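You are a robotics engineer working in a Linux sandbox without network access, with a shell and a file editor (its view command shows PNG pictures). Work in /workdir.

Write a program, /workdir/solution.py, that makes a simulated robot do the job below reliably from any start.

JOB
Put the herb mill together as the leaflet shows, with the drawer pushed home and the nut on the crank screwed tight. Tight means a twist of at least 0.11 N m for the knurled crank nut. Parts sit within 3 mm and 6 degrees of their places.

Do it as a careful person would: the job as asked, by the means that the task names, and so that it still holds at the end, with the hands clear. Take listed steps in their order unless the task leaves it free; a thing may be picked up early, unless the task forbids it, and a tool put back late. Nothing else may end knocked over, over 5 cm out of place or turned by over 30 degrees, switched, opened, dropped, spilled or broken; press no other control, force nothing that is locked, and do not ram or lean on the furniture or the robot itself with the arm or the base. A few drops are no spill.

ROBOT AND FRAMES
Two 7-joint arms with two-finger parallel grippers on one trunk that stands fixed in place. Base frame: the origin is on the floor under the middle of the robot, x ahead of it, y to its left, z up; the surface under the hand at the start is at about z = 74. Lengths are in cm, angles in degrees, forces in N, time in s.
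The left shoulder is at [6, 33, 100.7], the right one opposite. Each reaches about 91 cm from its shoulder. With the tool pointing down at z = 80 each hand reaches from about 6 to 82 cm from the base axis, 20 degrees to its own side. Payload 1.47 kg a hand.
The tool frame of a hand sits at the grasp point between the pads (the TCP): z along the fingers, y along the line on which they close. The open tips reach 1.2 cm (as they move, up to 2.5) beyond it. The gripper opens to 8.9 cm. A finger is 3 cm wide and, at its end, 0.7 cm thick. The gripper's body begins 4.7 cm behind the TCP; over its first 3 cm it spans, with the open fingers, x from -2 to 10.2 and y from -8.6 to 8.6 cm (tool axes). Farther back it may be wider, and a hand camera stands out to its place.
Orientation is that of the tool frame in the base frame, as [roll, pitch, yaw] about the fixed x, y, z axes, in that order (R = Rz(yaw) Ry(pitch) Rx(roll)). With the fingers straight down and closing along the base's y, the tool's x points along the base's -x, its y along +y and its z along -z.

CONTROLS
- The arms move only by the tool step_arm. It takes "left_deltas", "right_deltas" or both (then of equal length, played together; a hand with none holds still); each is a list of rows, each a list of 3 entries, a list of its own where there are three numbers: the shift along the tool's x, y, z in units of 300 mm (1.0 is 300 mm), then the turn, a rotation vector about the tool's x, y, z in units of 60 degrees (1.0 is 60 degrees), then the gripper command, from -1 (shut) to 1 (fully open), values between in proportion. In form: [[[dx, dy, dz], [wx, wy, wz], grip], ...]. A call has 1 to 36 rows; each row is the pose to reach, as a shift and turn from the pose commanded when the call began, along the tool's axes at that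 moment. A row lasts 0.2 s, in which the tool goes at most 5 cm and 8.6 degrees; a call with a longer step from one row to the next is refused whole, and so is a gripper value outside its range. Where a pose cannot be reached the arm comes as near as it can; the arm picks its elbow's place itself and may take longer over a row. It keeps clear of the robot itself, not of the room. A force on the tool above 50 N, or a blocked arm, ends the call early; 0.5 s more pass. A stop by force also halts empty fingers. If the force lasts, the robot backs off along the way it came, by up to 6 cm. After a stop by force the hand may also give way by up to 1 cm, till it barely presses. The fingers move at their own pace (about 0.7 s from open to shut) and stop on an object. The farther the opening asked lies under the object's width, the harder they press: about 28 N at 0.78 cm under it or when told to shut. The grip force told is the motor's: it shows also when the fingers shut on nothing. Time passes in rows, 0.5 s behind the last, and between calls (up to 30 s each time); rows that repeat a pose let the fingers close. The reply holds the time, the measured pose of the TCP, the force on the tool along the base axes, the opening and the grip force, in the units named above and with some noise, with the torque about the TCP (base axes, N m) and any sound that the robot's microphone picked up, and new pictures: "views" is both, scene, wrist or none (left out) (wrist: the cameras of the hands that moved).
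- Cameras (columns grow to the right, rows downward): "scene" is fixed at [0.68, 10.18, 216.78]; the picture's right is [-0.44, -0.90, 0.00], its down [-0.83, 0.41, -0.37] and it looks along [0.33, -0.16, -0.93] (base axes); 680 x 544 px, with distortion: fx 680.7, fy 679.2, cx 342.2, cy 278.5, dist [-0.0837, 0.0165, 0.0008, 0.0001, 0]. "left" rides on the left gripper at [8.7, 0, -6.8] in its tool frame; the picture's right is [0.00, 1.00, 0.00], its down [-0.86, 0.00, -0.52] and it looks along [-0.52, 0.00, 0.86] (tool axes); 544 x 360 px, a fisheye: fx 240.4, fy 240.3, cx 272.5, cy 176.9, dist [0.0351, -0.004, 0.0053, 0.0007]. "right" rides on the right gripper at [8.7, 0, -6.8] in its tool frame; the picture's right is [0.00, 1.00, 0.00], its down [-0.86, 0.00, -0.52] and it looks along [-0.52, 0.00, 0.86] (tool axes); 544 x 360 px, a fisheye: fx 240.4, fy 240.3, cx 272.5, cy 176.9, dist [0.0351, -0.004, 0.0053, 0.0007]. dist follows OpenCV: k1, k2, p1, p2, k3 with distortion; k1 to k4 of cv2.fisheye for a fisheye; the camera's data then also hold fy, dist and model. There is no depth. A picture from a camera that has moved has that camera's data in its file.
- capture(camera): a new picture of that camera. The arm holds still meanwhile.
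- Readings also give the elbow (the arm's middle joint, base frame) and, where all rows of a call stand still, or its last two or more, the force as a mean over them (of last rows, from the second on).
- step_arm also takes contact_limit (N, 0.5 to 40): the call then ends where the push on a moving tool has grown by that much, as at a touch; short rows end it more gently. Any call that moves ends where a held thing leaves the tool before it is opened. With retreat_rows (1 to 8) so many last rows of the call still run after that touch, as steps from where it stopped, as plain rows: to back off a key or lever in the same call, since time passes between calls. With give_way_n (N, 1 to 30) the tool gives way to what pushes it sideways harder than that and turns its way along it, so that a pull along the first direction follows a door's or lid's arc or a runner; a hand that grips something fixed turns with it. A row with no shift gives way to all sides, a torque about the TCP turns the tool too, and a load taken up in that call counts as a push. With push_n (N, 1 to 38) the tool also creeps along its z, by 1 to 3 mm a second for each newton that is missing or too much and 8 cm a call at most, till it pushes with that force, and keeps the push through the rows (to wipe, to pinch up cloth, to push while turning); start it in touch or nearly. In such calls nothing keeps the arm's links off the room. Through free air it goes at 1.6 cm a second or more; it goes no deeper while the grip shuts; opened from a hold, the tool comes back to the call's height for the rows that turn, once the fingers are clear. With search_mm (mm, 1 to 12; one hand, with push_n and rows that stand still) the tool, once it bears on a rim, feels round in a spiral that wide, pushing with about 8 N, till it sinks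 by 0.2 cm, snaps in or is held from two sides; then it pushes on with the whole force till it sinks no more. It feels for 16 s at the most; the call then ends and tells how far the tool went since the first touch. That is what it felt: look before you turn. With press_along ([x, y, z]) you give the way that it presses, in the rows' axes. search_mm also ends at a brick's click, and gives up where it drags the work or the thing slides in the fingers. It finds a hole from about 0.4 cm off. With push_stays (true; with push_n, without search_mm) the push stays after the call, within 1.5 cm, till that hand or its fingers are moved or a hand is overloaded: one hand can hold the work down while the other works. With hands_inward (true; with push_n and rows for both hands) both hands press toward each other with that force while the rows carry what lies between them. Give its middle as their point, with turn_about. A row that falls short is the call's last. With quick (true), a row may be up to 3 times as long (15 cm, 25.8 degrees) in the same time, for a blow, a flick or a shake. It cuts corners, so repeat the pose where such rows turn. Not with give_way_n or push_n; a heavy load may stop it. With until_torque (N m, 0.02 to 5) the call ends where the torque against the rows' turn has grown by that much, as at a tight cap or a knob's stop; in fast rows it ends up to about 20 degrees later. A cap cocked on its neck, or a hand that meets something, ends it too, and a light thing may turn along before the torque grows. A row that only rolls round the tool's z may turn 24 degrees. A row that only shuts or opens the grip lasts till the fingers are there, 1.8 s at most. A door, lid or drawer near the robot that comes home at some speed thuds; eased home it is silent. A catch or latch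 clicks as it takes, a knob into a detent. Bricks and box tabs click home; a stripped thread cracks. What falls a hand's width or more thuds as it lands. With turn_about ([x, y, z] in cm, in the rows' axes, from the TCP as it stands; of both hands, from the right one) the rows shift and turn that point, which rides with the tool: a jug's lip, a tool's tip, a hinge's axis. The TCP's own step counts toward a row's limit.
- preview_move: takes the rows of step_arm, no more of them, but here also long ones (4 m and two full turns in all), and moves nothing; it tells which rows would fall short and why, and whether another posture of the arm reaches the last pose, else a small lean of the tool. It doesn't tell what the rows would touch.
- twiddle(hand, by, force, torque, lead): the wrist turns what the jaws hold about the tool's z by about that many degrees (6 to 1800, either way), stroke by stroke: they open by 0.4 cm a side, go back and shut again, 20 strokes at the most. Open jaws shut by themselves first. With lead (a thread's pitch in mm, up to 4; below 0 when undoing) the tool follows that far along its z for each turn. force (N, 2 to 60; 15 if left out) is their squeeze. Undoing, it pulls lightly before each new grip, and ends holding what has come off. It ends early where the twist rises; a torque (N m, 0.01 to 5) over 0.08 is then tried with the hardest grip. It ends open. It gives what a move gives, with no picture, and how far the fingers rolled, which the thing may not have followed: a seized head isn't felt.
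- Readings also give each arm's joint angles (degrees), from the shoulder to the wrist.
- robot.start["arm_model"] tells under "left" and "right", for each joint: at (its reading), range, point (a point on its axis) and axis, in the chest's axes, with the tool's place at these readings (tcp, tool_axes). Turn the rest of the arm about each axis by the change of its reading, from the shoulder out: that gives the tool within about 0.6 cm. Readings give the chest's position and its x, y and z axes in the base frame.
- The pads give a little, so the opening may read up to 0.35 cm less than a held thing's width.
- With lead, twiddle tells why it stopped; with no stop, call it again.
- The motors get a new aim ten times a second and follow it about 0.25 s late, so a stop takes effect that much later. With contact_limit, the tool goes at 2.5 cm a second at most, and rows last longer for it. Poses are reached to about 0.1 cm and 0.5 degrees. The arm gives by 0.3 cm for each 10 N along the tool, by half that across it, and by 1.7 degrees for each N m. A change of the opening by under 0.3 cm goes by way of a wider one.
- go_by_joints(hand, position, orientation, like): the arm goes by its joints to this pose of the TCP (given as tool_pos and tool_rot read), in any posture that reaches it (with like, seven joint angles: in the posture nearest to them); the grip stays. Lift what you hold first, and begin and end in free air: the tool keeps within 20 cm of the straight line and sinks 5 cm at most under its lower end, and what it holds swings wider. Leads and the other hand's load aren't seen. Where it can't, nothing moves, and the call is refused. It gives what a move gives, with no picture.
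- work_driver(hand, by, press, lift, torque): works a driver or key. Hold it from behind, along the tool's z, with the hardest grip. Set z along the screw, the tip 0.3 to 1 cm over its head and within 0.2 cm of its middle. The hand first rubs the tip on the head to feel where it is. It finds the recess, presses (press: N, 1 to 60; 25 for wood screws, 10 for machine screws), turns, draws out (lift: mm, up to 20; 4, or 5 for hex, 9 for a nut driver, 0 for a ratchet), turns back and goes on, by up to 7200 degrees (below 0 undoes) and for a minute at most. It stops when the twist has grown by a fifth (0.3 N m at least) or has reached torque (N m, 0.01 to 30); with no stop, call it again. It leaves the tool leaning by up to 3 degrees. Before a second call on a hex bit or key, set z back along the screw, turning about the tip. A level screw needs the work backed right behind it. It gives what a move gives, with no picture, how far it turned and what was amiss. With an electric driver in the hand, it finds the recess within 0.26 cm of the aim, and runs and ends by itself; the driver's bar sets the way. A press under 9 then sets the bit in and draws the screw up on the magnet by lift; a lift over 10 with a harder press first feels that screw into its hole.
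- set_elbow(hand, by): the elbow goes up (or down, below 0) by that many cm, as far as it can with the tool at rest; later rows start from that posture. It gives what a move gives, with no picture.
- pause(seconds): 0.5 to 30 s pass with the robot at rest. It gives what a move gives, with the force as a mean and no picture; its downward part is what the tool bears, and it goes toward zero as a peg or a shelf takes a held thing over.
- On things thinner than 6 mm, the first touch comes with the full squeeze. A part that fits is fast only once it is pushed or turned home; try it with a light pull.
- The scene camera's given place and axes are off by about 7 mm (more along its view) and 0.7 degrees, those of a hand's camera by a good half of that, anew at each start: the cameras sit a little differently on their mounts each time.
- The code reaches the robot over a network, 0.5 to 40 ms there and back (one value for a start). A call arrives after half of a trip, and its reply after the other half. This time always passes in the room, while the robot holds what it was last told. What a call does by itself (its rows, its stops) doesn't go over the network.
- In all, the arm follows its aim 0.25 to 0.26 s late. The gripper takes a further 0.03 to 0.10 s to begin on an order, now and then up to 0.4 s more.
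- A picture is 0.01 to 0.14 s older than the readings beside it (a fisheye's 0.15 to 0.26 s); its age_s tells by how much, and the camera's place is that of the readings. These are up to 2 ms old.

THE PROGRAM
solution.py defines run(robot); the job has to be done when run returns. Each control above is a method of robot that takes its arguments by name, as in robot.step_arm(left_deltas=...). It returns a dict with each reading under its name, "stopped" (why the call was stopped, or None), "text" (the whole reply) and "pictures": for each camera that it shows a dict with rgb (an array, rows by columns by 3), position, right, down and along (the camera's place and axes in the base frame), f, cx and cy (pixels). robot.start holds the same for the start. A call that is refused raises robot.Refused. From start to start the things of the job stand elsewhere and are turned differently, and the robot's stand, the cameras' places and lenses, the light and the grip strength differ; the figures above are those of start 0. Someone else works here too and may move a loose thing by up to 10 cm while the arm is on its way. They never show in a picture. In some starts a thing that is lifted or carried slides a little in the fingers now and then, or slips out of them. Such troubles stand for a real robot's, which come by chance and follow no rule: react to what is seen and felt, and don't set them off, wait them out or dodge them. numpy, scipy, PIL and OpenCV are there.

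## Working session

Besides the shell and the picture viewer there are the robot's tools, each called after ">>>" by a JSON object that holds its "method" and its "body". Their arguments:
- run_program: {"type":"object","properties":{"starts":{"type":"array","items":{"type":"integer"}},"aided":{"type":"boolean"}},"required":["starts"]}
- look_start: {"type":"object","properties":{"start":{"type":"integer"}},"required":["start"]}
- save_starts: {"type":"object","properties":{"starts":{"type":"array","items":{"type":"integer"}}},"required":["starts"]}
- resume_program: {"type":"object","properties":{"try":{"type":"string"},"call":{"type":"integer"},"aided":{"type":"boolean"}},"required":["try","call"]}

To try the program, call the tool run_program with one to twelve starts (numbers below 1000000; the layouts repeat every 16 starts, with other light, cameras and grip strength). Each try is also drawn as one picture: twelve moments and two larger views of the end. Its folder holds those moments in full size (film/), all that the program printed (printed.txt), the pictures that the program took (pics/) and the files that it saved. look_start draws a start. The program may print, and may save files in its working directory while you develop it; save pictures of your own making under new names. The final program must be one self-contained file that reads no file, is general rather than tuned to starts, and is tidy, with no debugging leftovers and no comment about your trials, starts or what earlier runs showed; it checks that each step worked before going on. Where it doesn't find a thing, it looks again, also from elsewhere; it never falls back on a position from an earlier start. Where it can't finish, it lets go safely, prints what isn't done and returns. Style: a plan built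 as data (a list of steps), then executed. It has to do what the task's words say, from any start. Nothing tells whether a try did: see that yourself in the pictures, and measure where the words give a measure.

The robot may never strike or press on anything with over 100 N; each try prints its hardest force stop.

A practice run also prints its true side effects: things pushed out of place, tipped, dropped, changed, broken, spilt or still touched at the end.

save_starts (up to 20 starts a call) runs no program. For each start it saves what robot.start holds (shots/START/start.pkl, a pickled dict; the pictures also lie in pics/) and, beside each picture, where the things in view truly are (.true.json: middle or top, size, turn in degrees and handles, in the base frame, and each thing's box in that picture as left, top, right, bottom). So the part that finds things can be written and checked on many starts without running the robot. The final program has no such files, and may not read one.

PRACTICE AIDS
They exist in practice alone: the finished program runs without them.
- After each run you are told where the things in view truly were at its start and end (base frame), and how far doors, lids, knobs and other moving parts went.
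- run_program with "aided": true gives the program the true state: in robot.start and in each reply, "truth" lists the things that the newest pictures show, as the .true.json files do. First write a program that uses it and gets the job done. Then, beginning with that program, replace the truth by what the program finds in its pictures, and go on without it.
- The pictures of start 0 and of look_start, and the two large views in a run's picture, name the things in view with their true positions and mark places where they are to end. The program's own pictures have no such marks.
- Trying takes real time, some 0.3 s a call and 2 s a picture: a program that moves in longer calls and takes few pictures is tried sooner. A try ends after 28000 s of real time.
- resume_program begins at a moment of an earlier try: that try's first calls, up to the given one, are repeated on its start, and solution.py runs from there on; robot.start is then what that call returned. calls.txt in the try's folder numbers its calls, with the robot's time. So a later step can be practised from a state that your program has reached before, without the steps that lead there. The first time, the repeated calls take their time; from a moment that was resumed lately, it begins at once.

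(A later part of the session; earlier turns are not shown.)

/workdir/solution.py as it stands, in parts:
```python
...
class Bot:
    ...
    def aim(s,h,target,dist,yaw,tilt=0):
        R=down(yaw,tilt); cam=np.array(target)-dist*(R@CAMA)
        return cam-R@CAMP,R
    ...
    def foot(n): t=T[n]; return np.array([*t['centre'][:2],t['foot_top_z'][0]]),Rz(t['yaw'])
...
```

```bash
mkdir -p /workdir/src && cd /workdir/src && cat > 1_core.py <<'E'
"""Puts the herb mill together with two arms and their hand cameras.

Lengths are in cm, angles in degrees and forces in N. A pose is a 4 x 4 matrix in the base frame.
The job is the list PLAN at the end of this file; run() executes it step by step.
"""
from dataclasses import dataclass, field
from functools import lru_cache
from itertools import product

import cv2
import numpy as np

TABLE = 74.0
HANDS = ("left", "right")
SIDE = {"left": 1, "right": -1}
OTHER = {"left": "right", "right": "left"}
UP = np.array([0.0, 0.0, 1.0])


class Setback(Exception):
    """A step did not work out. The plan looks at the table again and repeats the step."""


# ---------------------------------------------------------------------------------------- poses

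def shift(x=0.0, y=0.0, z=0.0):
    pose = np.eye(4)
    pose[:3, 3] = x, y, z
    return pose


def turn(x=0.0, y=0.0, z=0.0):
    """The pose that turns by a rotation vector."""
    pose = np.eye(4)
    pose[:3, :3] = cv2.Rodrigues(np.radians(np.array([x, y, z], float)))[0]
    return pose


def turn_of(pose):
    return np.degrees(cv2.Rodrigues(np.ascontiguousarray(pose[:3, :3]))[0].ravel())


def inverse(pose):
    back = np.eye(4)
    back[:3, :3] = pose[:3, :3].T
    back[:3, 3] = -pose[:3, 3] @ pose[:3, :3]
    return back


def place(pose, points):
    return np.asarray(points, float) @ pose[:3, :3].T + pose[:3, 3]


def origin(pose):
    return pose[:3, 3]


def norm(vectors):
    return np.linalg.norm(vectors, axis=-1)


def wrap(angle, period=360):
    return (angle + period / 2) % period - period / 2


def heading(vector):
    return np.degrees(np.arctan2(vector[1], vector[0]))


def towards(angle):
    return np.array([np.cos(np.radians(angle)), np.sin(np.radians(angle)), 0.0])


def angle_between(a, b):
    return np.degrees(np.arccos(np.clip(a @ b, -1, 1)))


def standing(x, y, yaw=0.0, z=TABLE):
    return shift(x, y, z) @ turn(z=yaw)


def yaw_of(pose):
    return heading(pose[:3, 0])


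def tilt_of(pose):
    return angle_between(pose[:3, 2], UP)


def pointing(yaw=0.0, lean=(0.0, 0.0, 0.0)):
    """A tool that points down with its camera towards yaw, then leans by a level rotation vector."""
    return turn(*lean) @ turn(z=yaw) @ turn(x=180)


def leaning(angle, bearing):
    """The lean that swings the fingers of such a tool towards a bearing."""
    return angle * towards(bearing - 90)


def yaw_and_lean(tool):
    axis = np.cross(-UP, tool[:3, 2])
    lean = axis / max(norm(axis), 1e-9) * angle_between(tool[:3, 2], -UP)
    return yaw_of(turn(*-lean) @ tool), lean
E
cat > 4_arms.py <<'E'


# ----------------------------------------------------------------------------------------- arms

SHOULDER = {"left": np.array([6.0, 33.0, 100.7]), "right": np.array([6.0, -33.0, 100.7])}
HAND_LENGTH, WRIST_OFFSET, ARM_LENGTH = 24.7, 7.6, 62.8
MAX_TWIST = 125
REST = {hand: shift(33, 44 * SIDE[hand], 104) @ pointing() for hand in HANDS}


def bearing(hand, point):
    return heading(point - SHOULDER[hand])


def twist(hand, tool):
    """How far the camera is turned from the direction in which the arm stretches."""
    return wrap(yaw_and_lean(tool)[0] - bearing(hand, origin(tool)))


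def stretch(hand, tool):
    """The distance from the shoulder to the wrist."""
    arm = origin(tool) - HAND_LENGTH * tool[:3, 2] - SHOULDER[hand]
    along = arm @ tool[:3, 2]
    return np.hypot(along, norm(arm - along * tool[:3, 2]) - WRIST_OFFSET)


def reachable(hand, tool, rise=0.0):
    return stretch(hand, shift(z=rise) @ tool) < ARM_LENGTH and abs(twist(hand, tool)) < MAX_TWIST


class Arms:
    """Moves the two hands by absolute poses and keeps their latest readings."""

    def __init__(self, robot):
        self.robot = robot
        self.reading = robot.start
        self.aim = {hand: self.pose(hand) for hand in HANDS}
        self.grip = {hand: self.width(hand) for hand in HANDS}

    def pose(self, hand):
        roll, pitch, yaw = self.reading[f"{hand}_tool_rot"]
        return shift(*self.reading[f"{hand}_tool_pos"]) @ turn(z=yaw) @ turn(y=pitch) @ turn(x=roll)

    def width(self, hand):
        return self.reading[f"{hand}_grip_width"]

    def between(self, hand, start, goal, step, swing):
        """Poses from start to goal; the wrist turns the way round that its range allows."""
        wrist = SIDE[hand] * self.reading[f"{hand}_joint angles"][6]
        twist_a, twist_b = wrist + wrap(twist(hand, start) - wrist), twist(hand, goal)
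        if abs(twist_a) < 170 and abs(wrap(twist_b - twist_a)) < 10:
            twist_b = twist_a + wrap(twist_b - twist_a)
        yaw_a, yaw_b = twist_a + bearing(hand, origin(start)), twist_b + bearing(hand, origin(goal))
        lean_a, lean_b = yaw_and_lean(start)[1], yaw_and_lean(goal)[1]
        tipping = norm(lean_b - lean_a)
        rolling = abs(yaw_b - yaw_a) + 0.35 * tipping
        line = origin(goal) - origin(start)
        count = int(np.ceil(max(norm(line) / step, np.hypot(tipping, rolling) / swing, 1)))
        return [shift(*origin(start) + t * line)
                @ pointing(yaw_a + t * (yaw_b - yaw_a), lean_a + t * (lean_b - lean_a))
                for t in np.arange(1, count + 1) / count]

    def play(self, paths, **options):
        """Runs one list of poses for each hand given. Returns why it stopped early, or None."""
        count = max(len(path) for path in paths.values())
        for first in range(0, count, 36):
            rows, ends = {}, {}
            for hand, path in paths.items():
                poses = [path[min(i, len(path) - 1)] for i in range(first, min(first + 36, count))]
                grip = float(np.clip(2 * self.grip[hand] / FULL_OPENING - 1, -1, 1))
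                steps = [inverse(self.aim[hand]) @ pose for pose in poses]
                rows[f"{hand}_deltas"] = [[(origin(step) / 30).tolist(), (turn_of(step) / 60).tolist(), grip]
                                          for step in steps]
                ends[hand] = poses[-1]
            self.reading = self.robot.step_arm(**rows, **options)
            stopped = self.reading["stopped"]
            for hand in paths:
                short = f"{hand} hand out of reach" in self.reading["text"]
                yielded = "push_n" in options or "give_way_n" in options
                self.aim[hand] = self.pose(hand) if stopped or short or yielded else ends[hand]
            if stopped:
                return stopped
        return None

    def move(self, hand, goal, step=4.0, swing=8.0, hold=0, **options):
        path = self.between(hand, self.aim[hand], goal, step, swing)
        return self.play({hand: path + hold * [goal]}, **options)

    def nudge(self, hand, by, **options):
        return self.move(hand, shift(*by) @ self.aim[hand], **options)

    def set_grip(self, hand, width):
        self.grip[hand] = width
        self.play({hand: [self.aim[hand]]})

    def home_in(self, hand, goal, lever, axis):
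        """Repeats small moves until a point that rides with the tool is on its line."""
        for _ in range(6):
            self.move(hand, goal, step=1.5)
            error = place(self.pose(hand), lever) - place(goal, lever)
            error -= axis * (error @ axis)
            if norm(error) < 0.05:
                break
            self.aim[hand] = shift(*error / 2) @ self.aim[hand]
E
cat > 2_shapes.py <<'E'


# --------------------------------------------------------------------------------------- shapes

EDGE_SPACING = 0.3


def spread(length, least=2):
    """Evenly spaced fractions of a line or circle."""
    count = max(least, int(length / EDGE_SPACING))
    return (np.arange(count) + 0.5) / count


class Box:
    """A block given by its ranges along x, y and z; a single number stands for plus and minus that."""

    def __init__(self, x, y, z):
        self.low, self.high = np.array([(-v, v) if np.isscalar(v) else v for v in (x, y, z)], float).T

    def holds(self, points, margin=0.0):
        return np.all((points > self.low - margin) & (points < self.high + margin), axis=-1)

    def creases(self):
        for axis, a, b in product(range(3), (self.low, self.high), (self.low, self.high)):
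            length = (self.high - self.low)[axis]
            points = np.zeros((len(spread(length)), 3))
            points[:, axis] = self.low[axis] + length * spread(length)
            points[:, axis - 1], points[:, axis - 2] = a[axis - 1], b[axis - 2]
            yield points, np.tile(np.eye(3)[axis], (len(points), 1))

    def outlines(self, eye):
        return ()


class Lathe:
    """A turned solid given by (radius, height) pairs, with an optional bore and a slot along x."""

    def __init__(self, outer, bore=(), pose=np.eye(4), slot=0.0):
        self.outer, self.bore = np.array(outer, float), np.array(bore, float).reshape(-1, 2)
        self.pose, self.back, self.slot = pose, inverse(pose), slot

    def holds(self, points, margin=0.0):
        x, y, z = np.moveaxis(place(self.back, points), -1, 0)
        radius = np.hypot(x, y)
        inside = (z > self.outer[0, 1] - margin) & (z < self.outer[-1, 1] + margin)
        inside &= radius < np.interp(z, self.outer[:, 1], self.outer[:, 0]) + margin
        if len(self.bore):
            inside &= radius > np.interp(z, self.bore[:, 1], self.bore[:, 0]) - margin
        return inside & (np.abs(y) >= self.slot - margin) if self.slot else inside

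    def creases(self):
        for radius, z in np.vstack([self.outer, self.bore]):
            a = 2 * np.pi * spread(2 * np.pi * radius, least=16)
            points = np.c_[radius * np.cos(a), radius * np.sin(a), np.full_like(a, z)]
            along = np.c_[-np.sin(a), np.cos(a), 0 * a]
            kept = np.abs(points[:, 1]) >= self.slot
            yield place(self.pose, points[kept]), along[kept] @ self.pose[:3, :3].T

    def outlines(self, eye):
        """The lines at which the round sides turn away from an eye."""
        eye = place(self.back, eye)
        for (r0, z0), (r1, z1) in zip(self.outer, self.outer[1:]):
            if z1 - z0 < 0.3 or self.slot:
                continue
            cosine = (r0 + (r1 - r0) / (z1 - z0) * (eye[2] - z0)) / max(norm(eye[:2]), 1e-6)
            for side in (1, -1) if abs(cosine) < 1 else ():
                out = towards(heading(eye) + side * np.degrees(np.arccos(cosine)))
                a, b = place(self.pose, [r0 * out + z0 * UP, r1 * out + z1 * UP])
                t = spread(z1 - z0)[:, None]
                yield a + t * (b - a), np.tile((b - a) / norm(b - a), (len(t), 1))


class Shape:
    """A union of solids with the edges that a camera can see on it."""
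    RAY = np.r_[0.12:5:0.14, 5:16:0.45]

    def __init__(self, *solids):
        self.solids = solids
        points, along = (np.vstack(column) for column in zip(*(e for s in solids for e in s.creases())))
        across = np.cross(along, [0.53, 0.31, 0.79])
        across /= norm(across)[:, None]
        a = np.arange(16)[:, None, None] * np.pi / 8
        ring = points + 0.07 * (np.cos(a) * across + np.sin(a) * np.cross(along, across))
        filled = self.holds(ring).sum(axis=0)
        sharp = (filled > 1) & (filled < 15) & (np.abs(filled - 8) > 1)
        self.points, self.along = points[sharp], along[sharp]
        self.low, self.high = points.min(axis=0), points.max(axis=0)
        self.middle = (self.low + self.high) / 2

    def holds(self, points, margin=0.0):
        return np.any([solid.holds(points, margin) for solid in self.solids], axis=0)

    def edges(self, eye):
        lines = [(self.points, self.along)] + [e for solid in self.solids for e in solid.outlines(eye)]
        return tuple(np.vstack(column) for column in zip(*lines))

    def hides(self, points, eye):
        """Which of the points this shape covers from an eye, all in the shape's own frame."""
        way = (eye - points) / norm(eye - points)[:, None]
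        with np.errstate(divide="ignore", invalid="ignore"):
            walls = (np.array([self.low, self.high])[:, None] - points) / way
        enter, leave = np.maximum(walls.min(axis=0).max(axis=1), 0), walls.max(axis=0).min(axis=1)
        hidden = enter < np.minimum(leave, norm(eye - points))
        steps = self.RAY[self.RAY < norm(self.high - self.low)]
        rays = points[hidden, None] + way[hidden, None] * (enter[hidden, None] + steps)[..., None]
        hidden[hidden] = self.holds(rays, -0.03).any(axis=1)
        return hidden

    @lru_cache(maxsize=None)
    def skin(self, spacing):
        """Points all over the surface."""
        axes = [np.linspace(a + 0.01, b - 0.01, int((b - a) / spacing) + 2) for a, b in zip(self.low, self.high)]
        grid = np.stack(np.meshgrid(*axes, indexing="ij"), axis=-1)
        full = np.pad(self.holds(grid, 0.04), 1)
        buried = np.all([np.roll(full, by, axis) for by in (1, -1) for axis in range(3)], axis=0)
        return grid[(full & ~buried)[1:-1, 1:-1, 1:-1]]


def square_tube(outside, inside, z):
    return [Box(outside, (inside, outside), z), Box(outside, (-outside, -inside), z),
            Box((inside, outside), inside, z), Box((-outside, -inside), inside, z)]


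BODY, DRAWER, RING, SPINDLE = "body", "drawer", "ring burr", "spindle"
HOPPER, COVER, CRANK, NUT = "hopper", "cover", "crank", "nut"
STAND, BOARD, LEAFLET = "stand", "board", "leaflet"
BOARD_FLOOR, BOARD_RIM = 0.8, 1.1

# Each origin is at the foot. The body's mouth and the drawer's knob face -y, the crank's arm is along x.
SHAPES = {
    BODY: Shape(Box(6.6, 6.6, (0, 1.2)), Box(5.18, 5.18, (1.2, 7)), Box(5.45, 5.45, (7, 9)),
                Lathe([(2.78, 9), (2.78, 9.7)], [(2.35, 9), (2.35, 9.7)], slot=0.5)),
    DRAWER: Shape(Box(3.6, (-3.66, -2.91), (0, 4.4)), Box(2.42, (-2.91, 5.55), (0, 0.37)),
                  Box((2.42, 2.8), (-2.91, 6.1), (0, 3.86)), Box((-2.8, -2.42), (-2.91, 6.1), (0, 3.86)),
                  Box(2.42, (5.55, 6.1), (0, 3.86)),
                  Lathe([(0.48, 3.66), (0.48, 4.77), (0.93, 4.78), (0.93, 6.1)], pose=shift(z=2.15) @ turn(x=90))),
    RING: Shape(Lathe([(2.25, 0), (2.25, 2.2)], [(1.6, 0), (1.75, 2.2)]),
                Box((2.2, 2.85), 0.35, (0, 0.58)), Box((-2.85, -2.2), 0.35, (0, 0.58))),
    SPINDLE: Shape(Lathe([(0.48, 0), (0.48, 2)]), Lathe([(1.45, 2), (1.45, 2.2), (0.7, 4.1)]),
                   Lathe([(0.6, 4.1), (0.6, 10.74)]), Box(0.41, 0.41, (10.74, 11.67)),
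                   Lathe([(0.3, 11.67), (0.3, 12.9)])),
    HOPPER: Shape(Lathe([(2.67, 0), (2.67, 1.45), (2.95, 2.6), (2.95, 5.6)],
                        [(2.42, 0), (2.42, 1), (1.84, 1.01), (1.84, 1.4), (2.3, 1.41), (2.75, 2.6), (2.75, 5.6)])),
    COVER: Shape(Lathe([(2.6, 0), (2.6, 0.45), (2.95, 0.46), (2.95, 1), (1.3, 1.01), (1.3, 2.4)],
                       [(0.63, 0), (0.63, 2.4)])),
    CRANK: Shape(*square_tube(1.08, 0.48, (0, 0.8)), Box((1.08, 8), 0.72, (0, 0.3)),
                 Lathe([(1, 0.3), (1.2, 1), (1.2, 3.3), (0.8, 3.8)], pose=shift(x=7.35))),
    NUT: Shape(Lathe([(1, 0), (1, 0.45), (1.4, 0.46), (1.4, 1.55), (1.22, 1.8)])),
    STAND: Shape(Box(2, 2, (0, 2.2))),
    BOARD: Shape(Box(13.5, 10, (0, BOARD_RIM))),
}

FULL_OPENING = 8.9


def tip(width):
    """How far the finger tips reach beyond the TCP at an opening."""
    return float(np.interp(width, [0.35, 1.46, 3, 4.5, 6, 7.46, 8.9], [2.48, 2.54, 2.5, 2.35, 2.1, 1.74, 1.24]))
E
cat > /workdir/dev/harness.py <<'E'


# ======== DEV HARNESS
import pickle as _pk, time as _tm, builtins as _bi, traceback as _tb
np.set_printoptions(precision=2, suppress=True, linewidth=200)
class Rec:
    def __init__(s, r):
        s.r = r; s.Refused = r.Refused; s.start = r.start; s.log = [('start', {}, r.start)]; s.truth = {}; s.t = 0; s.t0 = _tm.time(); s.note(r.start)
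    def note(s, rep):
        for x in rep.get('truth') or []: s.truth[x['name']] = x
        s.t = rep.get('time', s.t)
    def __getattr__(s, n):
        def f(**k):
            rep = getattr(s.r, n)(**k); s.note(rep); s.log.append((n, k, rep)); return rep
        return f
    def save(s):
        _pk.dump(s.log, open('rec.pkl', 'wb'))
REC = None
def print(*a):
    with open('log.txt', 'a') as f: _bi.print(f"[{REC.t:5.0f}s {_tm.time()-REC.t0:4.0f}r #{len(REC.log)-1}]", *a, file=f)
TRUE = {BODY: 'herb mill body', DRAWER: 'powder drawer', RING: 'ring burr', SPINDLE: 'burr spindle', HOPPER: 'brass hopper', COVER: 'hopper cover', CRANK: 'mill crank', NUT: 'knurled crank nut'}
def true_pose(name, truth=None):
    t = (truth or REC.truth).get(TRUE[name])
    if t is None: return None
    return standing(*t['centre'][:2], t['yaw'], t['foot_top_z'][0]) @ shift(x=-3.7 * (name == CRANK))
_run = run
def run(robot):
    global REC
    REC = Rec(robot)
    try: _run(REC)
    except Exception: print(_tb.format_exc()); raise
    finally: print('end'); REC.save()
E
cat > /workdir/dev/col1.py <<'E'


MOUNT = np.array([[0, -0.8558, -0.5173, 8.68], [1, 0, 0, 0], [0, -0.5173, 0.8558, -6.76], [0, 0, 0, 1]])
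def aimed(target, distance, R):
    eye = R @ MOUNT
    return shift(*target - distance * eye[:3, 2] - origin(eye)) @ R
def run(robot):
    A = Arms(robot)
    def both(goals):
        A.play({h: A.between(h, A.aim[h], g, 4.5, 8) + [g] for h, g in goals.items()})
    def shot(h, tag):
        robot.capture(camera=h); robot.log[-1][2]['tag'] = tag
        print(tag, h, origin(A.pose(h)), round(twist(h, A.pose(h))), round(stretch(h, A.pose(h)), 1), A.reading[h + '_joint angles'], 'reach' in A.reading['text'], A.reading['stopped'])
    def go(h, g, zs):
        a = A.aim[h]; a2 = shift(z=max(0, zs - a[2, 3])) @ a; g2 = shift(z=max(0, zs - g[2, 3])) @ g
        A.play({h: A.between(h, a, a2, 4.5, 8) + A.between(h, a2, g2, 4.5, 8) + A.between(h, g2, g, 4.5, 8) + [g]})
    for x, y, d in ((45, 43, 36), (68, 43, 34), (68, 15, 34), (45, 15, 36)):
        both({h: aimed(np.array([x, y * SIDE[h], TABLE]), d, pointing(0, leaning(31, 0))) for h in HANDS})
        for h in HANDS: shot(h, 'survey')
    both(REST)
    for h in HANDS:
        B = true_pose(BODY); c = origin(B) + [0, 0, 6]; b = bearing(h, c)
        for tw, l0 in ((85, 10), (0, 45), (-85, 10)):
            for l in range(l0, 70, 5):
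                g = aimed(c, 22, pointing(b + tw, leaning(l, b)))
                if reachable(h, g): break
            go(h, g, 0); shot(h, 'cal')
        names = [n for n in (DRAWER, RING, SPINDLE, HOPPER, COVER, CRANK, NUT) if true_pose(n) is not None and min(HANDS, key=lambda k: norm(origin(true_pose(n)) - SHOULDER[k])) == h]
        for n in names:
            P = true_pose(n); c = place(P, SHAPES[n].middle); b = bearing(h, c)
            for l in range(31, 70, 5):
                g = aimed(c + [0, 0, 3 * (n == SPINDLE)], 24, pointing(b, leaning(l, b)))
                if reachable(h, g): break
            A.grip[h] = 8.9
            go(h, g, 91); shot(h, 'inspect ' + n)
            P = true_pose(n); w, z, dy, per = {DRAWER: (8, 1.5, 90, 180), RING: (7, .9, 0, 180), SPINDLE: (4, 8.5, 0, 90), HOPPER: (8.4, 3.2, 0, 1), COVER: (5, 1.3, 0, 1), CRANK: (4.7, .15, 0, 90), NUT: (5, .6, 0, 1)}[n]
            for l in range(0, 50, 5):
                R = pointing(b + wrap(yaw_of(P) + dy - b, per), leaning(l, b))
                g = shift(*origin(P) + [0, 0, z] - R[:3, 2] * 2.4 + [0, 0, 6]) @ R
                if reachable(h, g, 3): break
            A.grip[h] = w
            go(h, g, 0); shot(h, 'hover ' + n)
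        go(h, REST[h], 95); print(A.reading[h + '_joint angles'])
E
cd /workdir && cat src/1_core.py src/2_shapes.py src/4_arms.py dev/col1.py dev/harness.py > solution.py && python3 -c "
import time;t=time.time()
import solution as S
print(time.time()-t)
for n,s in S.SHAPES.items(): t=time.time(); print(n,len(s.points),s.low,s.high,len(s.skin(0.2)),round(time.time()-t,2))
for h in S.HANDS: print(S.stretch(h,S.REST[h]),S.twist(h,S.REST[h]))
print(S.pointing(0,S.leaning(31,0)).round(2), (S.pointing(0,S.leaning(31,0))@S.MOUNT).round(2), S.yaw_and_lean(S.pointing(40,S.leaning(31,10))))
"
```

```text
0.571479082107544
body 1212 [-6.6 -6.6  0. ] [6.6 6.6 9.7] 18862 0.12
drawer 628 [-3.6 -6.1  0. ] [3.6 6.1 4.4] 9106 0.03
ring burr 202 [-2.85 -2.25  0.  ] [2.85 2.25 2.2 ] 1724 0.0
spindle 170 [-1.44 -1.45  0.  ] [ 1.44  1.45 12.9 ] 1272 0.01
hopper 397 [-2.95 -2.95  0.  ] [2.95 2.95 5.6 ] 4182 0.01
cover 316 [-2.95 -2.95  0.  ] [2.95 2.95 2.4 ] 2004 0.0
crank 259 [-1.08 -1.2   0.  ] [8.54 1.2  3.8 ] 1459 0.01
nut 112 [-1.4 -1.4  0. ] [1.39 1.4  1.8 ] 596 0.0
stand 132 [-2. -2.  0.] [2.  2.  2.2] 1892 0.0
board 636 [-13.5 -10.    0. ] [13.5 10.   1.1] 30318 0.01
35.33564285522136 -22.166345822082462
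35.335642855221366 22.166345822082462
[[ 0.86 -0.    0.52  0.  ]
 [-0.   -1.   -0.    0.  ]
 [ 0.52  0.   -0.86  0.  ]
 [ 0.    0.    0.    1.  ]] [[-0.   -1.   -0.    3.96]
 [-1.    0.   -0.    0.  ]
 [ 0.    0.   -1.   10.26]
 [ 0.    0.    0.    1.  ]] (np.float64(40.0), array([  5.38, -30.53,   0.  ]))
```

>>> {"method": "run_program", "body": {"starts": [16,17,18,19,20,21,22,23], "aided": true}}

```text
start 16: the program ran to its end; ended at 86 s after 55 calls; force stops 0; side effects: none; picture: runs/013_start16/film.png
truly, at the start (base frame, cm): herb mill body middle [58.1, -1.8, 78.8], turned 71.0 degrees; powder drawer middle [62.0, 29.5, 77.0], turned -90.0 degrees; ring burr middle [36.7, 8.2, 75.1], turned -85.0 degrees; burr spindle middle [66.6, 14.0, 81.4], turned -90.0 degrees; brass hopper middle [57.2, -15.6, 76.8], turned -14.0 degrees; hopper cover middle [45.7, -18.0, 75.2], turned 97.0 degrees; mill crank middle [40.4, -39.0, 75.9], turned 28.0 degrees; knurled crank nut middle [57.2, -32.8, 75.7], turned 138.0 degrees; crank board middle [61.1, -35.2, 74.5], turned -87.0 degrees
truly, at the end (base frame, cm): herb mill body middle [58.1, -1.8, 78.8], turned 71.0 degrees; powder drawer middle [62.0, 29.5, 77.0], turned -90.0 degrees; ring burr middle [36.7, 8.2, 75.1], turned -85.0 degrees; burr spindle middle [66.6, 14.0, 81.4], turned -90.0 degrees; brass hopper middle [57.2, -15.6, 76.8], turned -14.0 degrees; hopper cover middle [45.7, -18.0, 75.2], turned 97.0 degrees; mill crank middle [40.4, -39.0, 75.9], turned 28.0 degrees; knurled crank nut middle [57.2, -32.8, 75.7], turned 138.0 degrees; crank board middle [61.1, -35.2, 74.5], turned -87.0 degrees

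start 17: the program ran to its end; ended at 81 s after 55 calls; force stops 0; side effects: none; picture: runs/013_start17/film.png
truly, at the start (base frame, cm): herb mill body middle [69.5, -0.9, 78.8], turned -131.0 degrees; powder drawer middle [64.7, 31.3, 77.0], turned -89.0 degrees; ring burr middle [76.4, 27.1, 75.8], turned -9.0 degrees; burr spindle middle [69.6, 15.9, 81.4], turned -89.0 degrees; brass hopper middle [53.6, -15.2, 76.8], turned -85.0 degrees; hopper cover middle [77.6, -32.1, 75.2], turned 82.0 degrees; mill crank middle [77.0, -20.9, 75.9], turned 91.0 degrees; knurled crank nut middle [72.1, -45.3, 75.7], turned 132.0 degrees; crank board middle [62.4, -36.0, 74.5], turned -83.0 degrees
truly, at the end (base frame, cm): herb mill body middle [69.5, -0.9, 78.8], turned -131.0 degrees; powder drawer middle [64.7, 31.3, 77.0], turned -89.0 degrees; ring burr middle [76.4, 27.1, 75.8], turned -9.0 degrees; burr spindle middle [69.6, 15.9, 81.4], turned -89.0 degrees; brass hopper middle [53.6, -15.2, 76.8], turned -85.0 degrees; hopper cover middle [77.6, -32.1, 75.2], turned 82.0 degrees; mill crank middle [77.0, -20.9, 75.9], turned 91.0 degrees; knurled crank nut middle [72.1, -45.3, 75.7], turned 132.0 degrees; crank board middle [62.4, -36.0, 74.5], turned -83.0 degrees

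start 18: the program ran to its end; ended at 85 s after 55 calls; force stops 0; side effects: none; picture: runs/013_start18/film.png
truly, at the start (base frame, cm): herb mill body middle [60.5, 0.1, 78.8], turned 82.0 degrees; powder drawer middle [52.9, 37.5, 77.0], turned -84.0 degrees; ring burr middle [70.5, 20.3, 75.1], turned 121.0 degrees; burr spindle middle [59.1, 22.6, 81.4], turned -84.0 degrees; brass hopper middle [62.6, -31.9, 77.6], turned -40.0 degrees; hopper cover middle [69.1, -14.9, 75.2], turned 143.0 degrees; mill crank middle [48.2, 6.0, 75.9], turned 95.0 degrees; knurled crank nut middle [37.1, -31.1, 74.9], turned -117.0 degrees; crank board middle [59.7, -34.4, 74.5], turned -90.0 degrees; burr board middle [53.8, 30.1, 75.5], turned -84.0 degrees
truly, at the end (base frame, cm): herb mill body middle [60.5, 0.1, 78.8], turned 82.0 degrees; powder drawer middle [52.9, 37.5, 77.0], turned -84.0 degrees; ring burr middle [70.5, 20.3, 75.1], turned 121.0 degrees; burr spindle middle [59.1, 22.6, 81.4], turned -84.0 degrees; brass hopper middle [62.4, -26.1, 77.6], turned -28.0 degrees; hopper cover middle [69.1, -14.9, 75.2], turned 143.0 degrees; mill crank middle [48.2, 6.0, 75.9], turned 95.0 degrees; knurled crank nut middle [37.1, -31.1, 74.9], turned -117.0 degrees; burr board middle [53.8, 30.1, 75.5], turned -84.0 degrees; crank board middle [59.7, -34.4, 74.5], turned -90.0 degrees

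start 19: the program ran to its end; ended at 84 s after 55 calls; force stops 0; side effects: none; picture: runs/013_start19/film.png
truly, at the start (base frame, cm): herb mill body middle [58.5, -1.3, 78.8], turned -86.0 degrees; powder drawer middle [67.6, 30.7, 77.0], turned -72.0 degrees; ring burr middle [44.2, 8.5, 75.1], turned -7.0 degrees; burr spindle middle [67.8, 19.7, 81.4], turned -102.0 degrees; brass hopper middle [45.6, -3.6, 76.8], turned 35.0 degrees; hopper cover middle [53.4, -38.9, 76.0], turned -113.0 degrees; mill crank middle [72.7, 3.1, 75.9], turned 97.0 degrees; knurled crank nut middle [51.1, -14.1, 74.9], turned -33.0 degrees; burr board middle [65.1, 28.5, 75.5], turned -102.0 degrees
truly, at the end (base frame, cm): herb mill body middle [58.5, -1.3, 78.8], turned -86.0 degrees; powder drawer middle [67.6, 30.7, 77.0], turned -72.0 degrees; ring burr middle [44.2, 8.5, 75.1], turned -7.0 degrees; burr spindle middle [67.8, 19.7, 81.4], turned -102.0 degrees; brass hopper middle [45.6, -3.6, 76.8], turned 35.0 degrees; hopper cover middle [53.4, -38.9, 76.0], turned -113.0 degrees; mill crank middle [72.7, 3.1, 75.9], turned 97.0 degrees; knurled crank nut middle [51.1, -14.1, 74.9], turned -33.0 degrees; crank board middle [59.4, -32.6, 74.5], turned -96.0 degrees

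start 20: the program ran to its end; ended at 86 s after 55 calls; force stops 0; side effects: none; picture: runs/013_start20/film.png
truly, at the start (base frame, cm): herb mill body middle [58.7, -3.8, 78.8], turned -68.0 degrees; powder drawer middle [72.4, 2.4, 76.2], turned -180.0 degrees; ring burr middle [42.8, -13.1, 75.1], turned -1.0 degrees; burr spindle middle [67.7, 20.8, 81.4], turned -65.0 degrees; brass hopper middle [65.1, -18.9, 76.8], turned 62.0 degrees; hopper cover middle [42.6, -27.6, 75.2], turned 77.0 degrees; mill crank middle [38.7, -49.3, 75.9], turned 32.0 degrees; knurled crank nut middle [66.2, -48.4, 75.7], turned -65.0 degrees; burr board middle [60.2, 26.1, 75.5], turned -65.0 degrees
truly, at the end (base frame, cm): herb mill body middle [58.7, -3.8, 78.8], turned -68.0 degrees; powder drawer middle [72.4, 2.4, 76.2], turned -180.0 degrees; ring burr middle [42.8, -13.1, 75.1], turned -1.0 degrees; burr spindle middle [67.7, 20.8, 81.4], turned -65.0 degrees; brass hopper middle [65.1, -18.9, 76.8], turned 62.0 degrees; hopper cover middle [42.6, -27.6, 75.2], turned 77.0 degrees; mill crank middle [38.7, -49.3, 75.9], turned 32.0 degrees; knurled crank nut middle [66.2, -48.4, 75.7], turned -65.0 degrees; crank board middle [61.8, -39.8, 74.5], turned -90.0 degrees; burr board middle [60.2, 26.1, 75.5], turned -65.0 degrees

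start 21: the program ran to its end; ended at 87 s after 55 calls; force stops 0; side effects: none; picture: runs/013_start21/film.png
truly, at the start (base frame, cm): herb mill body middle [61.2, 15.0, 78.8], turned -101.0 degrees; powder drawer middle [69.6, 51.0, 77.0], turned -93.0 degrees; ring burr middle [74.4, 8.9, 75.1], turned 103.0 degrees; burr spindle middle [73.3, 35.3, 81.4], turned -93.0 degrees; brass hopper middle [68.4, -15.1, 77.6], turned -77.0 degrees; hopper cover middle [71.9, 0.5, 75.2], turned -5.0 degrees; mill crank middle [44.1, -0.6, 75.9], turned -5.0 degrees; knurled crank nut middle [71.1, -29.3, 75.7], turned -85.0 degrees; crank board middle [63.2, -18.6, 74.5], turned -87.0 degrees
truly, at the end (base frame, cm): herb mill body middle [61.2, 15.0, 78.8], turned -101.0 degrees; powder drawer middle [69.6, 51.0, 77.0], turned -93.0 degrees; ring burr middle [74.4, 8.9, 75.1], turned 103.0 degrees; burr spindle middle [73.3, 35.3, 81.4], turned -93.0 degrees; brass hopper middle [68.4, -15.1, 77.6], turned -77.0 degrees; hopper cover middle [71.9, 0.5, 75.2], turned -5.0 degrees; mill crank middle [44.1, -0.6, 75.9], turned -5.0 degrees; knurled crank nut middle [71.1, -29.3, 75.7], turned -85.0 degrees

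start 22: the program ran to its end; ended at 81 s after 55 calls; force stops 0; side effects: none; picture: runs/013_start22/film.png
truly, at the start (base frame, cm): herb mill body middle [53.5, -3.1, 78.8], turned 51.0 degrees; powder drawer middle [59.4, 33.5, 77.0], turned -92.0 degrees; ring burr middle [70.9, 22.3, 75.7], turned -69.0 degrees; burr spindle middle [63.5, 17.8, 81.4], turned -92.0 degrees; brass hopper middle [68.2, 5.1, 76.8], turned 71.0 degrees; hopper cover middle [62.8, -28.6, 76.0], turned 179.0 degrees; mill crank middle [43.9, -30.0, 75.9], turned -47.0 degrees; knurled crank nut middle [61.9, -37.0, 75.7], turned 74.0 degrees; crank board middle [60.8, -29.7, 74.5], turned -91.0 degrees; burr board middle [59.3, 26.0, 75.5], turned -92.0 degrees
truly, at the end (base frame, cm): herb mill body middle [53.5, -3.1, 78.8], turned 51.0 degrees; powder drawer middle [59.4, 33.5, 77.0], turned -92.0 degrees; ring burr middle [70.9, 22.3, 75.7], turned -69.0 degrees; burr spindle middle [63.5, 17.8, 81.4], turned -92.0 degrees; brass hopper middle [68.2, 5.1, 76.8], turned 71.0 degrees; hopper cover middle [62.8, -28.6, 76.0], turned 179.0 degrees; mill crank middle [43.9, -30.0, 75.9], turned -47.0 degrees; knurled crank nut middle [61.9, -37.0, 75.7], turned 74.0 degrees; crank board middle [60.8, -29.7, 74.5], turned -91.0 degrees; mill leaflet middle [88.7, -26.5, 87.3], turned -99.0 degrees; burr board middle [59.3, 26.0, 75.5], turned -92.0 degrees

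start 23: the program ran to its end; ended at 87 s after 55 calls; force stops 0; side effects: none; picture: runs/013_start23/film.png
truly, at the start (base frame, cm): herb mill body middle [73.1, 17.4, 78.8], turned -11.0 degrees; powder drawer middle [65.5, 53.6, 77.0], turned 164.0 degrees; ring burr middle [54.1, 16.5, 75.1], turned 104.0 degrees; burr spindle middle [66.3, 36.7, 81.4], turned -107.0 degrees; brass hopper middle [67.2, -18.8, 77.6], turned -33.0 degrees; hopper cover middle [78.6, 3.8, 75.2], turned 15.0 degrees; mill crank middle [61.2, -0.7, 75.9], turned -107.0 degrees; knurled crank nut middle [73.0, -10.2, 75.7], turned 174.0 degrees; crank board middle [71.0, -19.1, 74.5], turned -106.0 degrees; burr board middle [64.3, 45.7, 75.5], turned -107.0 degrees
truly, at the end (base frame, cm): herb mill body middle [73.1, 17.4, 78.8], turned -11.0 degrees; powder drawer middle [65.5, 53.6, 77.0], turned 164.0 degrees; ring burr middle [54.1, 16.5, 75.1], turned 104.0 degrees; burr spindle middle [66.3, 36.7, 81.4], turned -107.0 degrees; brass hopper middle [67.2, -18.8, 77.6], turned -33.0 degrees; hopper cover middle [78.6, 3.8, 75.2], turned 15.0 degrees; mill crank middle [65.2, 2.3, 75.9], turned -85.0 degrees; knurled crank nut middle [73.0, -10.2, 75.7], turned 174.0 degrees; burr board middle [64.3, 45.7, 75.5], turned -107.0 degrees
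```

>>> {"method": "run_program", "body": {"starts": [72,25,26,27,28,29,30,31], "aided": true}}

```text
start 72: the program ran to its end; ended at 88 s after 55 calls; force stops 0; side effects: none; picture: runs/014_start72/film.png
truly, at the start (base frame, cm): herb mill body middle [42.6, 10.3, 78.8], turned -112.0 degrees; powder drawer middle [63.7, 49.7, 77.0], turned -88.0 degrees; ring burr middle [59.8, 17.5, 75.1], turned -35.0 degrees; burr spindle middle [68.8, 34.4, 81.4], turned -88.0 degrees; brass hopper middle [66.1, 5.7, 76.8], turned -76.0 degrees; hopper cover middle [56.6, -26.5, 76.0], turned -46.0 degrees; mill crank middle [41.2, -10.4, 75.9], turned -119.0 degrees; knurled crank nut middle [74.0, -6.9, 74.9], turned -76.0 degrees; crank board middle [59.1, -16.8, 74.5], turned -90.0 degrees
truly, at the end (base frame, cm): herb mill body middle [42.6, 10.3, 78.8], turned -112.0 degrees; powder drawer middle [63.7, 49.7, 77.0], turned -88.0 degrees; ring burr middle [59.8, 17.5, 75.1], turned -35.0 degrees; burr spindle middle [68.8, 34.4, 81.4], turned -88.0 degrees; brass hopper middle [66.1, 5.7, 76.8], turned -76.0 degrees; hopper cover middle [56.6, -26.5, 76.0], turned -46.0 degrees; mill crank middle [41.2, -10.4, 75.9], turned -119.0 degrees; knurled crank nut middle [74.0, -6.9, 74.9], turned -76.0 degrees; burr board middle [64.0, 42.2, 75.5], turned -88.0 degrees

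start 25: the program ran to its end; ended at 85 s after 55 calls; force stops 0; side effects: none; picture: runs/014_start25/film.png
truly, at the start (base frame, cm): herb mill body middle [65.8, -7.1, 78.8], turned -58.0 degrees; powder drawer middle [57.7, 32.3, 77.0], turned -152.0 degrees; ring burr middle [47.6, -6.1, 75.1], turned 21.0 degrees; burr spindle middle [64.5, 17.7, 81.4], turned -75.0 degrees; brass hopper middle [46.1, -52.1, 76.8], turned -20.0 degrees; hopper cover middle [67.0, -39.0, 76.0], turned -98.0 degrees; mill crank middle [61.2, -24.1, 76.7], turned 140.0 degrees; knurled crank nut middle [43.0, -26.8, 74.9], turned 20.0 degrees; crank board middle [62.2, -32.5, 74.5], turned -90.0 degrees; burr board middle [58.1, 24.3, 75.5], turned -75.0 degrees
truly, at the end (base frame, cm): herb mill body middle [65.8, -7.1, 78.8], turned -58.0 degrees; powder drawer middle [57.7, 32.3, 77.0], turned -152.0 degrees; ring burr middle [47.6, -6.1, 75.1], turned 21.0 degrees; burr spindle middle [64.5, 17.7, 81.4], turned -75.0 degrees; brass hopper middle [46.1, -52.1, 76.8], turned -20.0 degrees; hopper cover middle [67.0, -39.0, 76.0], turned -98.0 degrees; mill crank middle [61.2, -24.1, 76.7], turned 140.0 degrees; knurled crank nut middle [43.0, -26.8, 74.9], turned 20.0 degrees; crank board middle [62.2, -32.5, 74.5], turned -90.0 degrees; burr board middle [58.1, 24.3, 75.5], turned -75.0 degrees

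start 26: the program ran to its end; ended at 88 s after 55 calls; force stops 0; side effects: none; picture: runs/014_start26/film.png
truly, at the start (base frame, cm): herb mill body middle [58.3, 15.9, 78.8], turned -4.0 degrees; powder drawer middle [60.6, 48.8, 77.0], turned 148.0 degrees; ring burr middle [60.2, 34.5, 75.9], turned -68.0 degrees; burr spindle middle [67.6, 33.7, 81.4], turned -88.0 degrees; brass hopper middle [61.8, 2.6, 76.8], turned 2.0 degrees; hopper cover middle [66.1, -7.5, 76.0], turned 25.0 degrees; mill crank middle [47.3, -34.5, 75.9], turned 157.0 degrees; knurled crank nut middle [36.1, -18.6, 74.9], turned -151.0 degrees; crank board middle [60.4, -17.1, 74.5], turned -88.0 degrees
truly, at the end (base frame, cm): herb mill body middle [58.3, 15.9, 78.8], turned -4.0 degrees; powder drawer middle [65.7, 45.4, 77.0], turned 144.0 degrees; ring burr middle [60.2, 34.5, 75.9], turned -68.0 degrees; burr spindle middle [67.6, 33.7, 81.4], turned -88.0 degrees; brass hopper middle [61.8, 2.6, 76.8], turned 2.0 degrees; hopper cover middle [66.1, -7.5, 76.0], turned 25.0 degrees; mill crank middle [47.3, -34.5, 75.9], turned 157.0 degrees; knurled crank nut middle [36.1, -18.6, 74.9], turned -151.0 degrees; burr board middle [62.8, 41.6, 75.5], turned -88.0 degrees

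start 27: the program ran to its end; ended at 83 s after 55 calls; force stops 0; side effects: none; picture: runs/014_start27/film.png
truly, at the start (base frame, cm): herb mill body middle [67.1, -8.1, 78.8], turned -110.0 degrees; powder drawer middle [56.5, 31.0, 77.0], turned -135.0 degrees; ring burr middle [48.7, 9.2, 75.7], turned 0.0 degrees; burr spindle middle [62.7, 17.2, 81.4], turned -82.0 degrees; brass hopper middle [40.2, -21.6, 76.8], turned -85.0 degrees; hopper cover middle [62.7, -38.1, 76.0], turned -6.0 degrees; mill crank middle [36.4, -30.8, 75.9], turned 7.0 degrees; knurled crank nut middle [56.2, -37.0, 75.7], turned -126.0 degrees; burr board middle [57.2, 24.6, 75.5], turned -83.0 degrees
truly, at the end (base frame, cm): herb mill body middle [67.1, -8.1, 78.8], turned -110.0 degrees; powder drawer middle [56.5, 31.0, 77.0], turned -135.0 degrees; ring burr middle [48.7, 9.2, 75.7], turned 0.0 degrees; burr spindle middle [62.7, 17.2, 81.4], turned -82.0 degrees; brass hopper middle [40.2, -21.6, 76.8], turned -85.0 degrees; hopper cover middle [62.7, -38.1, 76.0], turned -6.0 degrees; mill crank middle [36.4, -30.8, 75.9], turned 7.0 degrees; knurled crank nut middle [56.2, -37.0, 75.7], turned -126.0 degrees; burr board middle [57.2, 24.6, 75.5], turned -83.0 degrees; crank board middle [62.7, -32.6, 74.5], turned -96.0 degrees

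start 28: the program ran to its end; ended at 87 s after 55 calls; force stops 0; side effects: none; picture: runs/014_start28/film.png
truly, at the start (base frame, cm): herb mill body middle [45.0, -0.4, 78.8], turned -58.0 degrees; powder drawer middle [61.0, 34.2, 77.0], turned -155.0 degrees; ring burr middle [75.3, 12.8, 75.1], turned 1.0 degrees; burr spindle middle [63.3, 18.3, 81.4], turned -90.0 degrees; brass hopper middle [41.2, -16.1, 76.8], turned -106.0 degrees; hopper cover middle [66.8, -50.8, 75.2], turned -153.0 degrees; mill crank middle [64.9, -19.9, 76.7], turned 167.0 degrees; knurled crank nut middle [74.1, -40.4, 75.7], turned -44.0 degrees; burr board middle [58.8, 26.4, 75.5], turned -90.0 degrees; crank board middle [66.0, -31.2, 74.5], turned -93.0 degrees
truly, at the end (base frame, cm): herb mill body middle [45.0, -0.4, 78.8], turned -58.0 degrees; powder drawer middle [61.0, 34.2, 77.0], turned -155.0 degrees; ring burr middle [75.3, 12.8, 75.1], turned 1.0 degrees; burr spindle middle [63.3, 18.3, 81.4], turned -90.0 degrees; brass hopper middle [41.2, -16.1, 76.8], turned -106.0 degrees; hopper cover middle [66.8, -50.8, 75.2], turned -153.0 degrees; mill crank middle [64.9, -19.9, 76.7], turned 167.0 degrees; knurled crank nut middle [74.1, -40.4, 75.7], turned -44.0 degrees; burr board middle [58.8, 26.4, 75.5], turned -90.0 degrees

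start 29: the program ran to its end; ended at 83 s after 55 calls; force stops 0; side effects: none; picture: runs/014_start29/film.png
truly, at the start (base frame, cm): herb mill body middle [71.4, 13.5, 78.8], turned -151.0 degrees; powder drawer middle [65.2, 53.8, 77.0], turned -105.0 degrees; ring burr middle [63.5, 33.0, 76.1], turned -42.0 degrees; burr spindle middle [73.5, 37.9, 81.4], turned -88.0 degrees; brass hopper middle [82.0, -17.6, 76.8], turned -78.0 degrees; hopper cover middle [67.2, -17.9, 76.0], turned -152.0 degrees; mill crank middle [52.0, 13.1, 75.9], turned 23.0 degrees; knurled crank nut middle [52.4, -9.3, 74.9], turned -27.0 degrees
truly, at the end (base frame, cm): herb mill body middle [71.4, 13.5, 78.8], turned -151.0 degrees; powder drawer middle [65.2, 53.8, 77.0], turned -105.0 degrees; ring burr middle [63.5, 33.0, 76.1], turned -42.0 degrees; burr spindle middle [73.5, 37.9, 81.4], turned -88.0 degrees; brass hopper middle [82.0, -17.6, 76.8], turned -78.0 degrees; hopper cover middle [67.2, -17.9, 76.0], turned -152.0 degrees; mill crank middle [52.0, 13.1, 75.9], turned 23.0 degrees; knurled crank nut middle [52.4, -9.3, 74.9], turned -27.0 degrees

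start 30: the program ran to its end; ended at 83 s after 55 calls; force stops 0; side effects: none; picture: runs/014_start30/film.png
truly, at the start (base frame, cm): herb mill body middle [70.7, 15.4, 78.8], turned 68.0 degrees; powder drawer middle [51.4, 19.3, 76.2], turned 10.0 degrees; ring burr middle [80.2, 29.4, 75.1], turned -150.0 degrees; burr spindle middle [68.6, 33.2, 81.4], turned -90.0 degrees; brass hopper middle [59.9, -12.2, 77.6], turned -50.0 degrees; hopper cover middle [76.7, -23.2, 75.5], turned 166.0 degrees; mill crank middle [55.0, 6.1, 75.9], turned -24.0 degrees; knurled crank nut middle [56.6, -24.8, 75.7], turned -148.0 degrees; crank board middle [64.1, -20.8, 74.5], turned -95.0 degrees
truly, at the end (base frame, cm): herb mill body middle [70.7, 15.4, 78.8], turned 68.0 degrees; powder drawer middle [51.4, 19.3, 76.2], turned 10.0 degrees; ring burr middle [80.2, 29.4, 75.1], turned -150.0 degrees; burr spindle middle [68.6, 33.2, 81.4], turned -90.0 degrees; brass hopper middle [59.9, -12.2, 77.6], turned -50.0 degrees; hopper cover middle [76.7, -23.2, 75.5], turned 166.0 degrees; mill crank middle [55.0, 6.1, 75.9], turned -24.0 degrees; knurled crank nut middle [56.6, -24.8, 75.7], turned -148.0 degrees; burr board middle [64.1, 41.2, 75.5], turned -90.0 degrees

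start 31: the program crashed; ended at 45 s after 23 calls; force stops 0; side effects: none; picture: runs/014_start31/film.png
truly, at the start (base frame, cm): herb mill body middle [54.9, 19.7, 78.8], turned -165.0 degrees; powder drawer middle [59.7, 53.8, 77.0], turned 70.0 degrees; ring burr middle [68.8, 15.3, 75.1], turned -72.0 degrees; burr spindle middle [61.3, 40.3, 81.4], turned -100.0 degrees; brass hopper middle [39.9, -19.7, 76.8], turned 153.0 degrees; hopper cover middle [66.9, -24.4, 76.0], turned -12.0 degrees; mill crank middle [57.5, -18.7, 76.7], turned -36.0 degrees; knurled crank nut middle [60.4, 6.2, 74.9], turned -132.0 degrees; burr board middle [58.4, 48.9, 75.5], turned -100.0 degrees; crank board middle [61.9, -13.2, 74.5], turned -100.0 degrees
truly, at the end (base frame, cm): herb mill body middle [54.9, 19.7, 78.8], turned -165.0 degrees; powder drawer middle [59.7, 53.8, 77.0], turned 70.0 degrees; ring burr middle [68.8, 15.3, 75.1], turned -72.0 degrees; burr spindle middle [61.3, 40.3, 81.4], turned -100.0 degrees; brass hopper middle [39.9, -19.7, 76.8], turned 153.0 degrees; hopper cover middle [66.9, -24.4, 76.0], turned -12.0 degrees; mill crank middle [57.5, -18.7, 76.7], turned -36.0 degrees; knurled crank nut middle [60.4, 6.2, 74.9], turned -132.0 degrees; burr board middle [58.4, 48.9, 75.5], turned -100.0 degrees; crank board middle [61.9, -13.2, 74.5], turned -100.0 degrees; mill leaflet middle [88.7, -3.9, 87.3], turned -94.0 degrees
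Traceback (most recent call last):
  File "solution.py", line 438, in run
    try: _run(REC)
         ~~~~^^^^^
  File "solution.py", line 400, in run
    go(h, g, 91); shot(h, 'inspect ' + n)
    ~~^^^^^^^^^^
  File "solution.py", line 381, in go
    A.play({h: A.between(h, a, a2, 4.5, 8) + A.between(h, a2, g2, 4.5, 8) + A.between(h, g2, g, 4.5, 8) + [g]})
    ~~~~~~^^^^^^^^^^^^^^^^^^^^^^^^^^^^^^^^^^^^^^^^^^^^^^^^^^^^^^^^^^^^^^^^^^^^^^^^^^^^^^^^^^^^^^^^^^^^^^^^^^^^^
  File "solution.py", line 336, in play
    self.reading = self.robot.step_arm(**rows, **options)
                   ~~~~~~~~~~~~~~~~~~~^^^^^^^^^^^^^^^^^^^
  File "solution.py", line 422, in f
    rep = getattr(s.r, n)(**k); s.note(rep); s.log.append((n, k, rep)); return rep
Refused: row 1 steps farther than a row can; nothing moved
```

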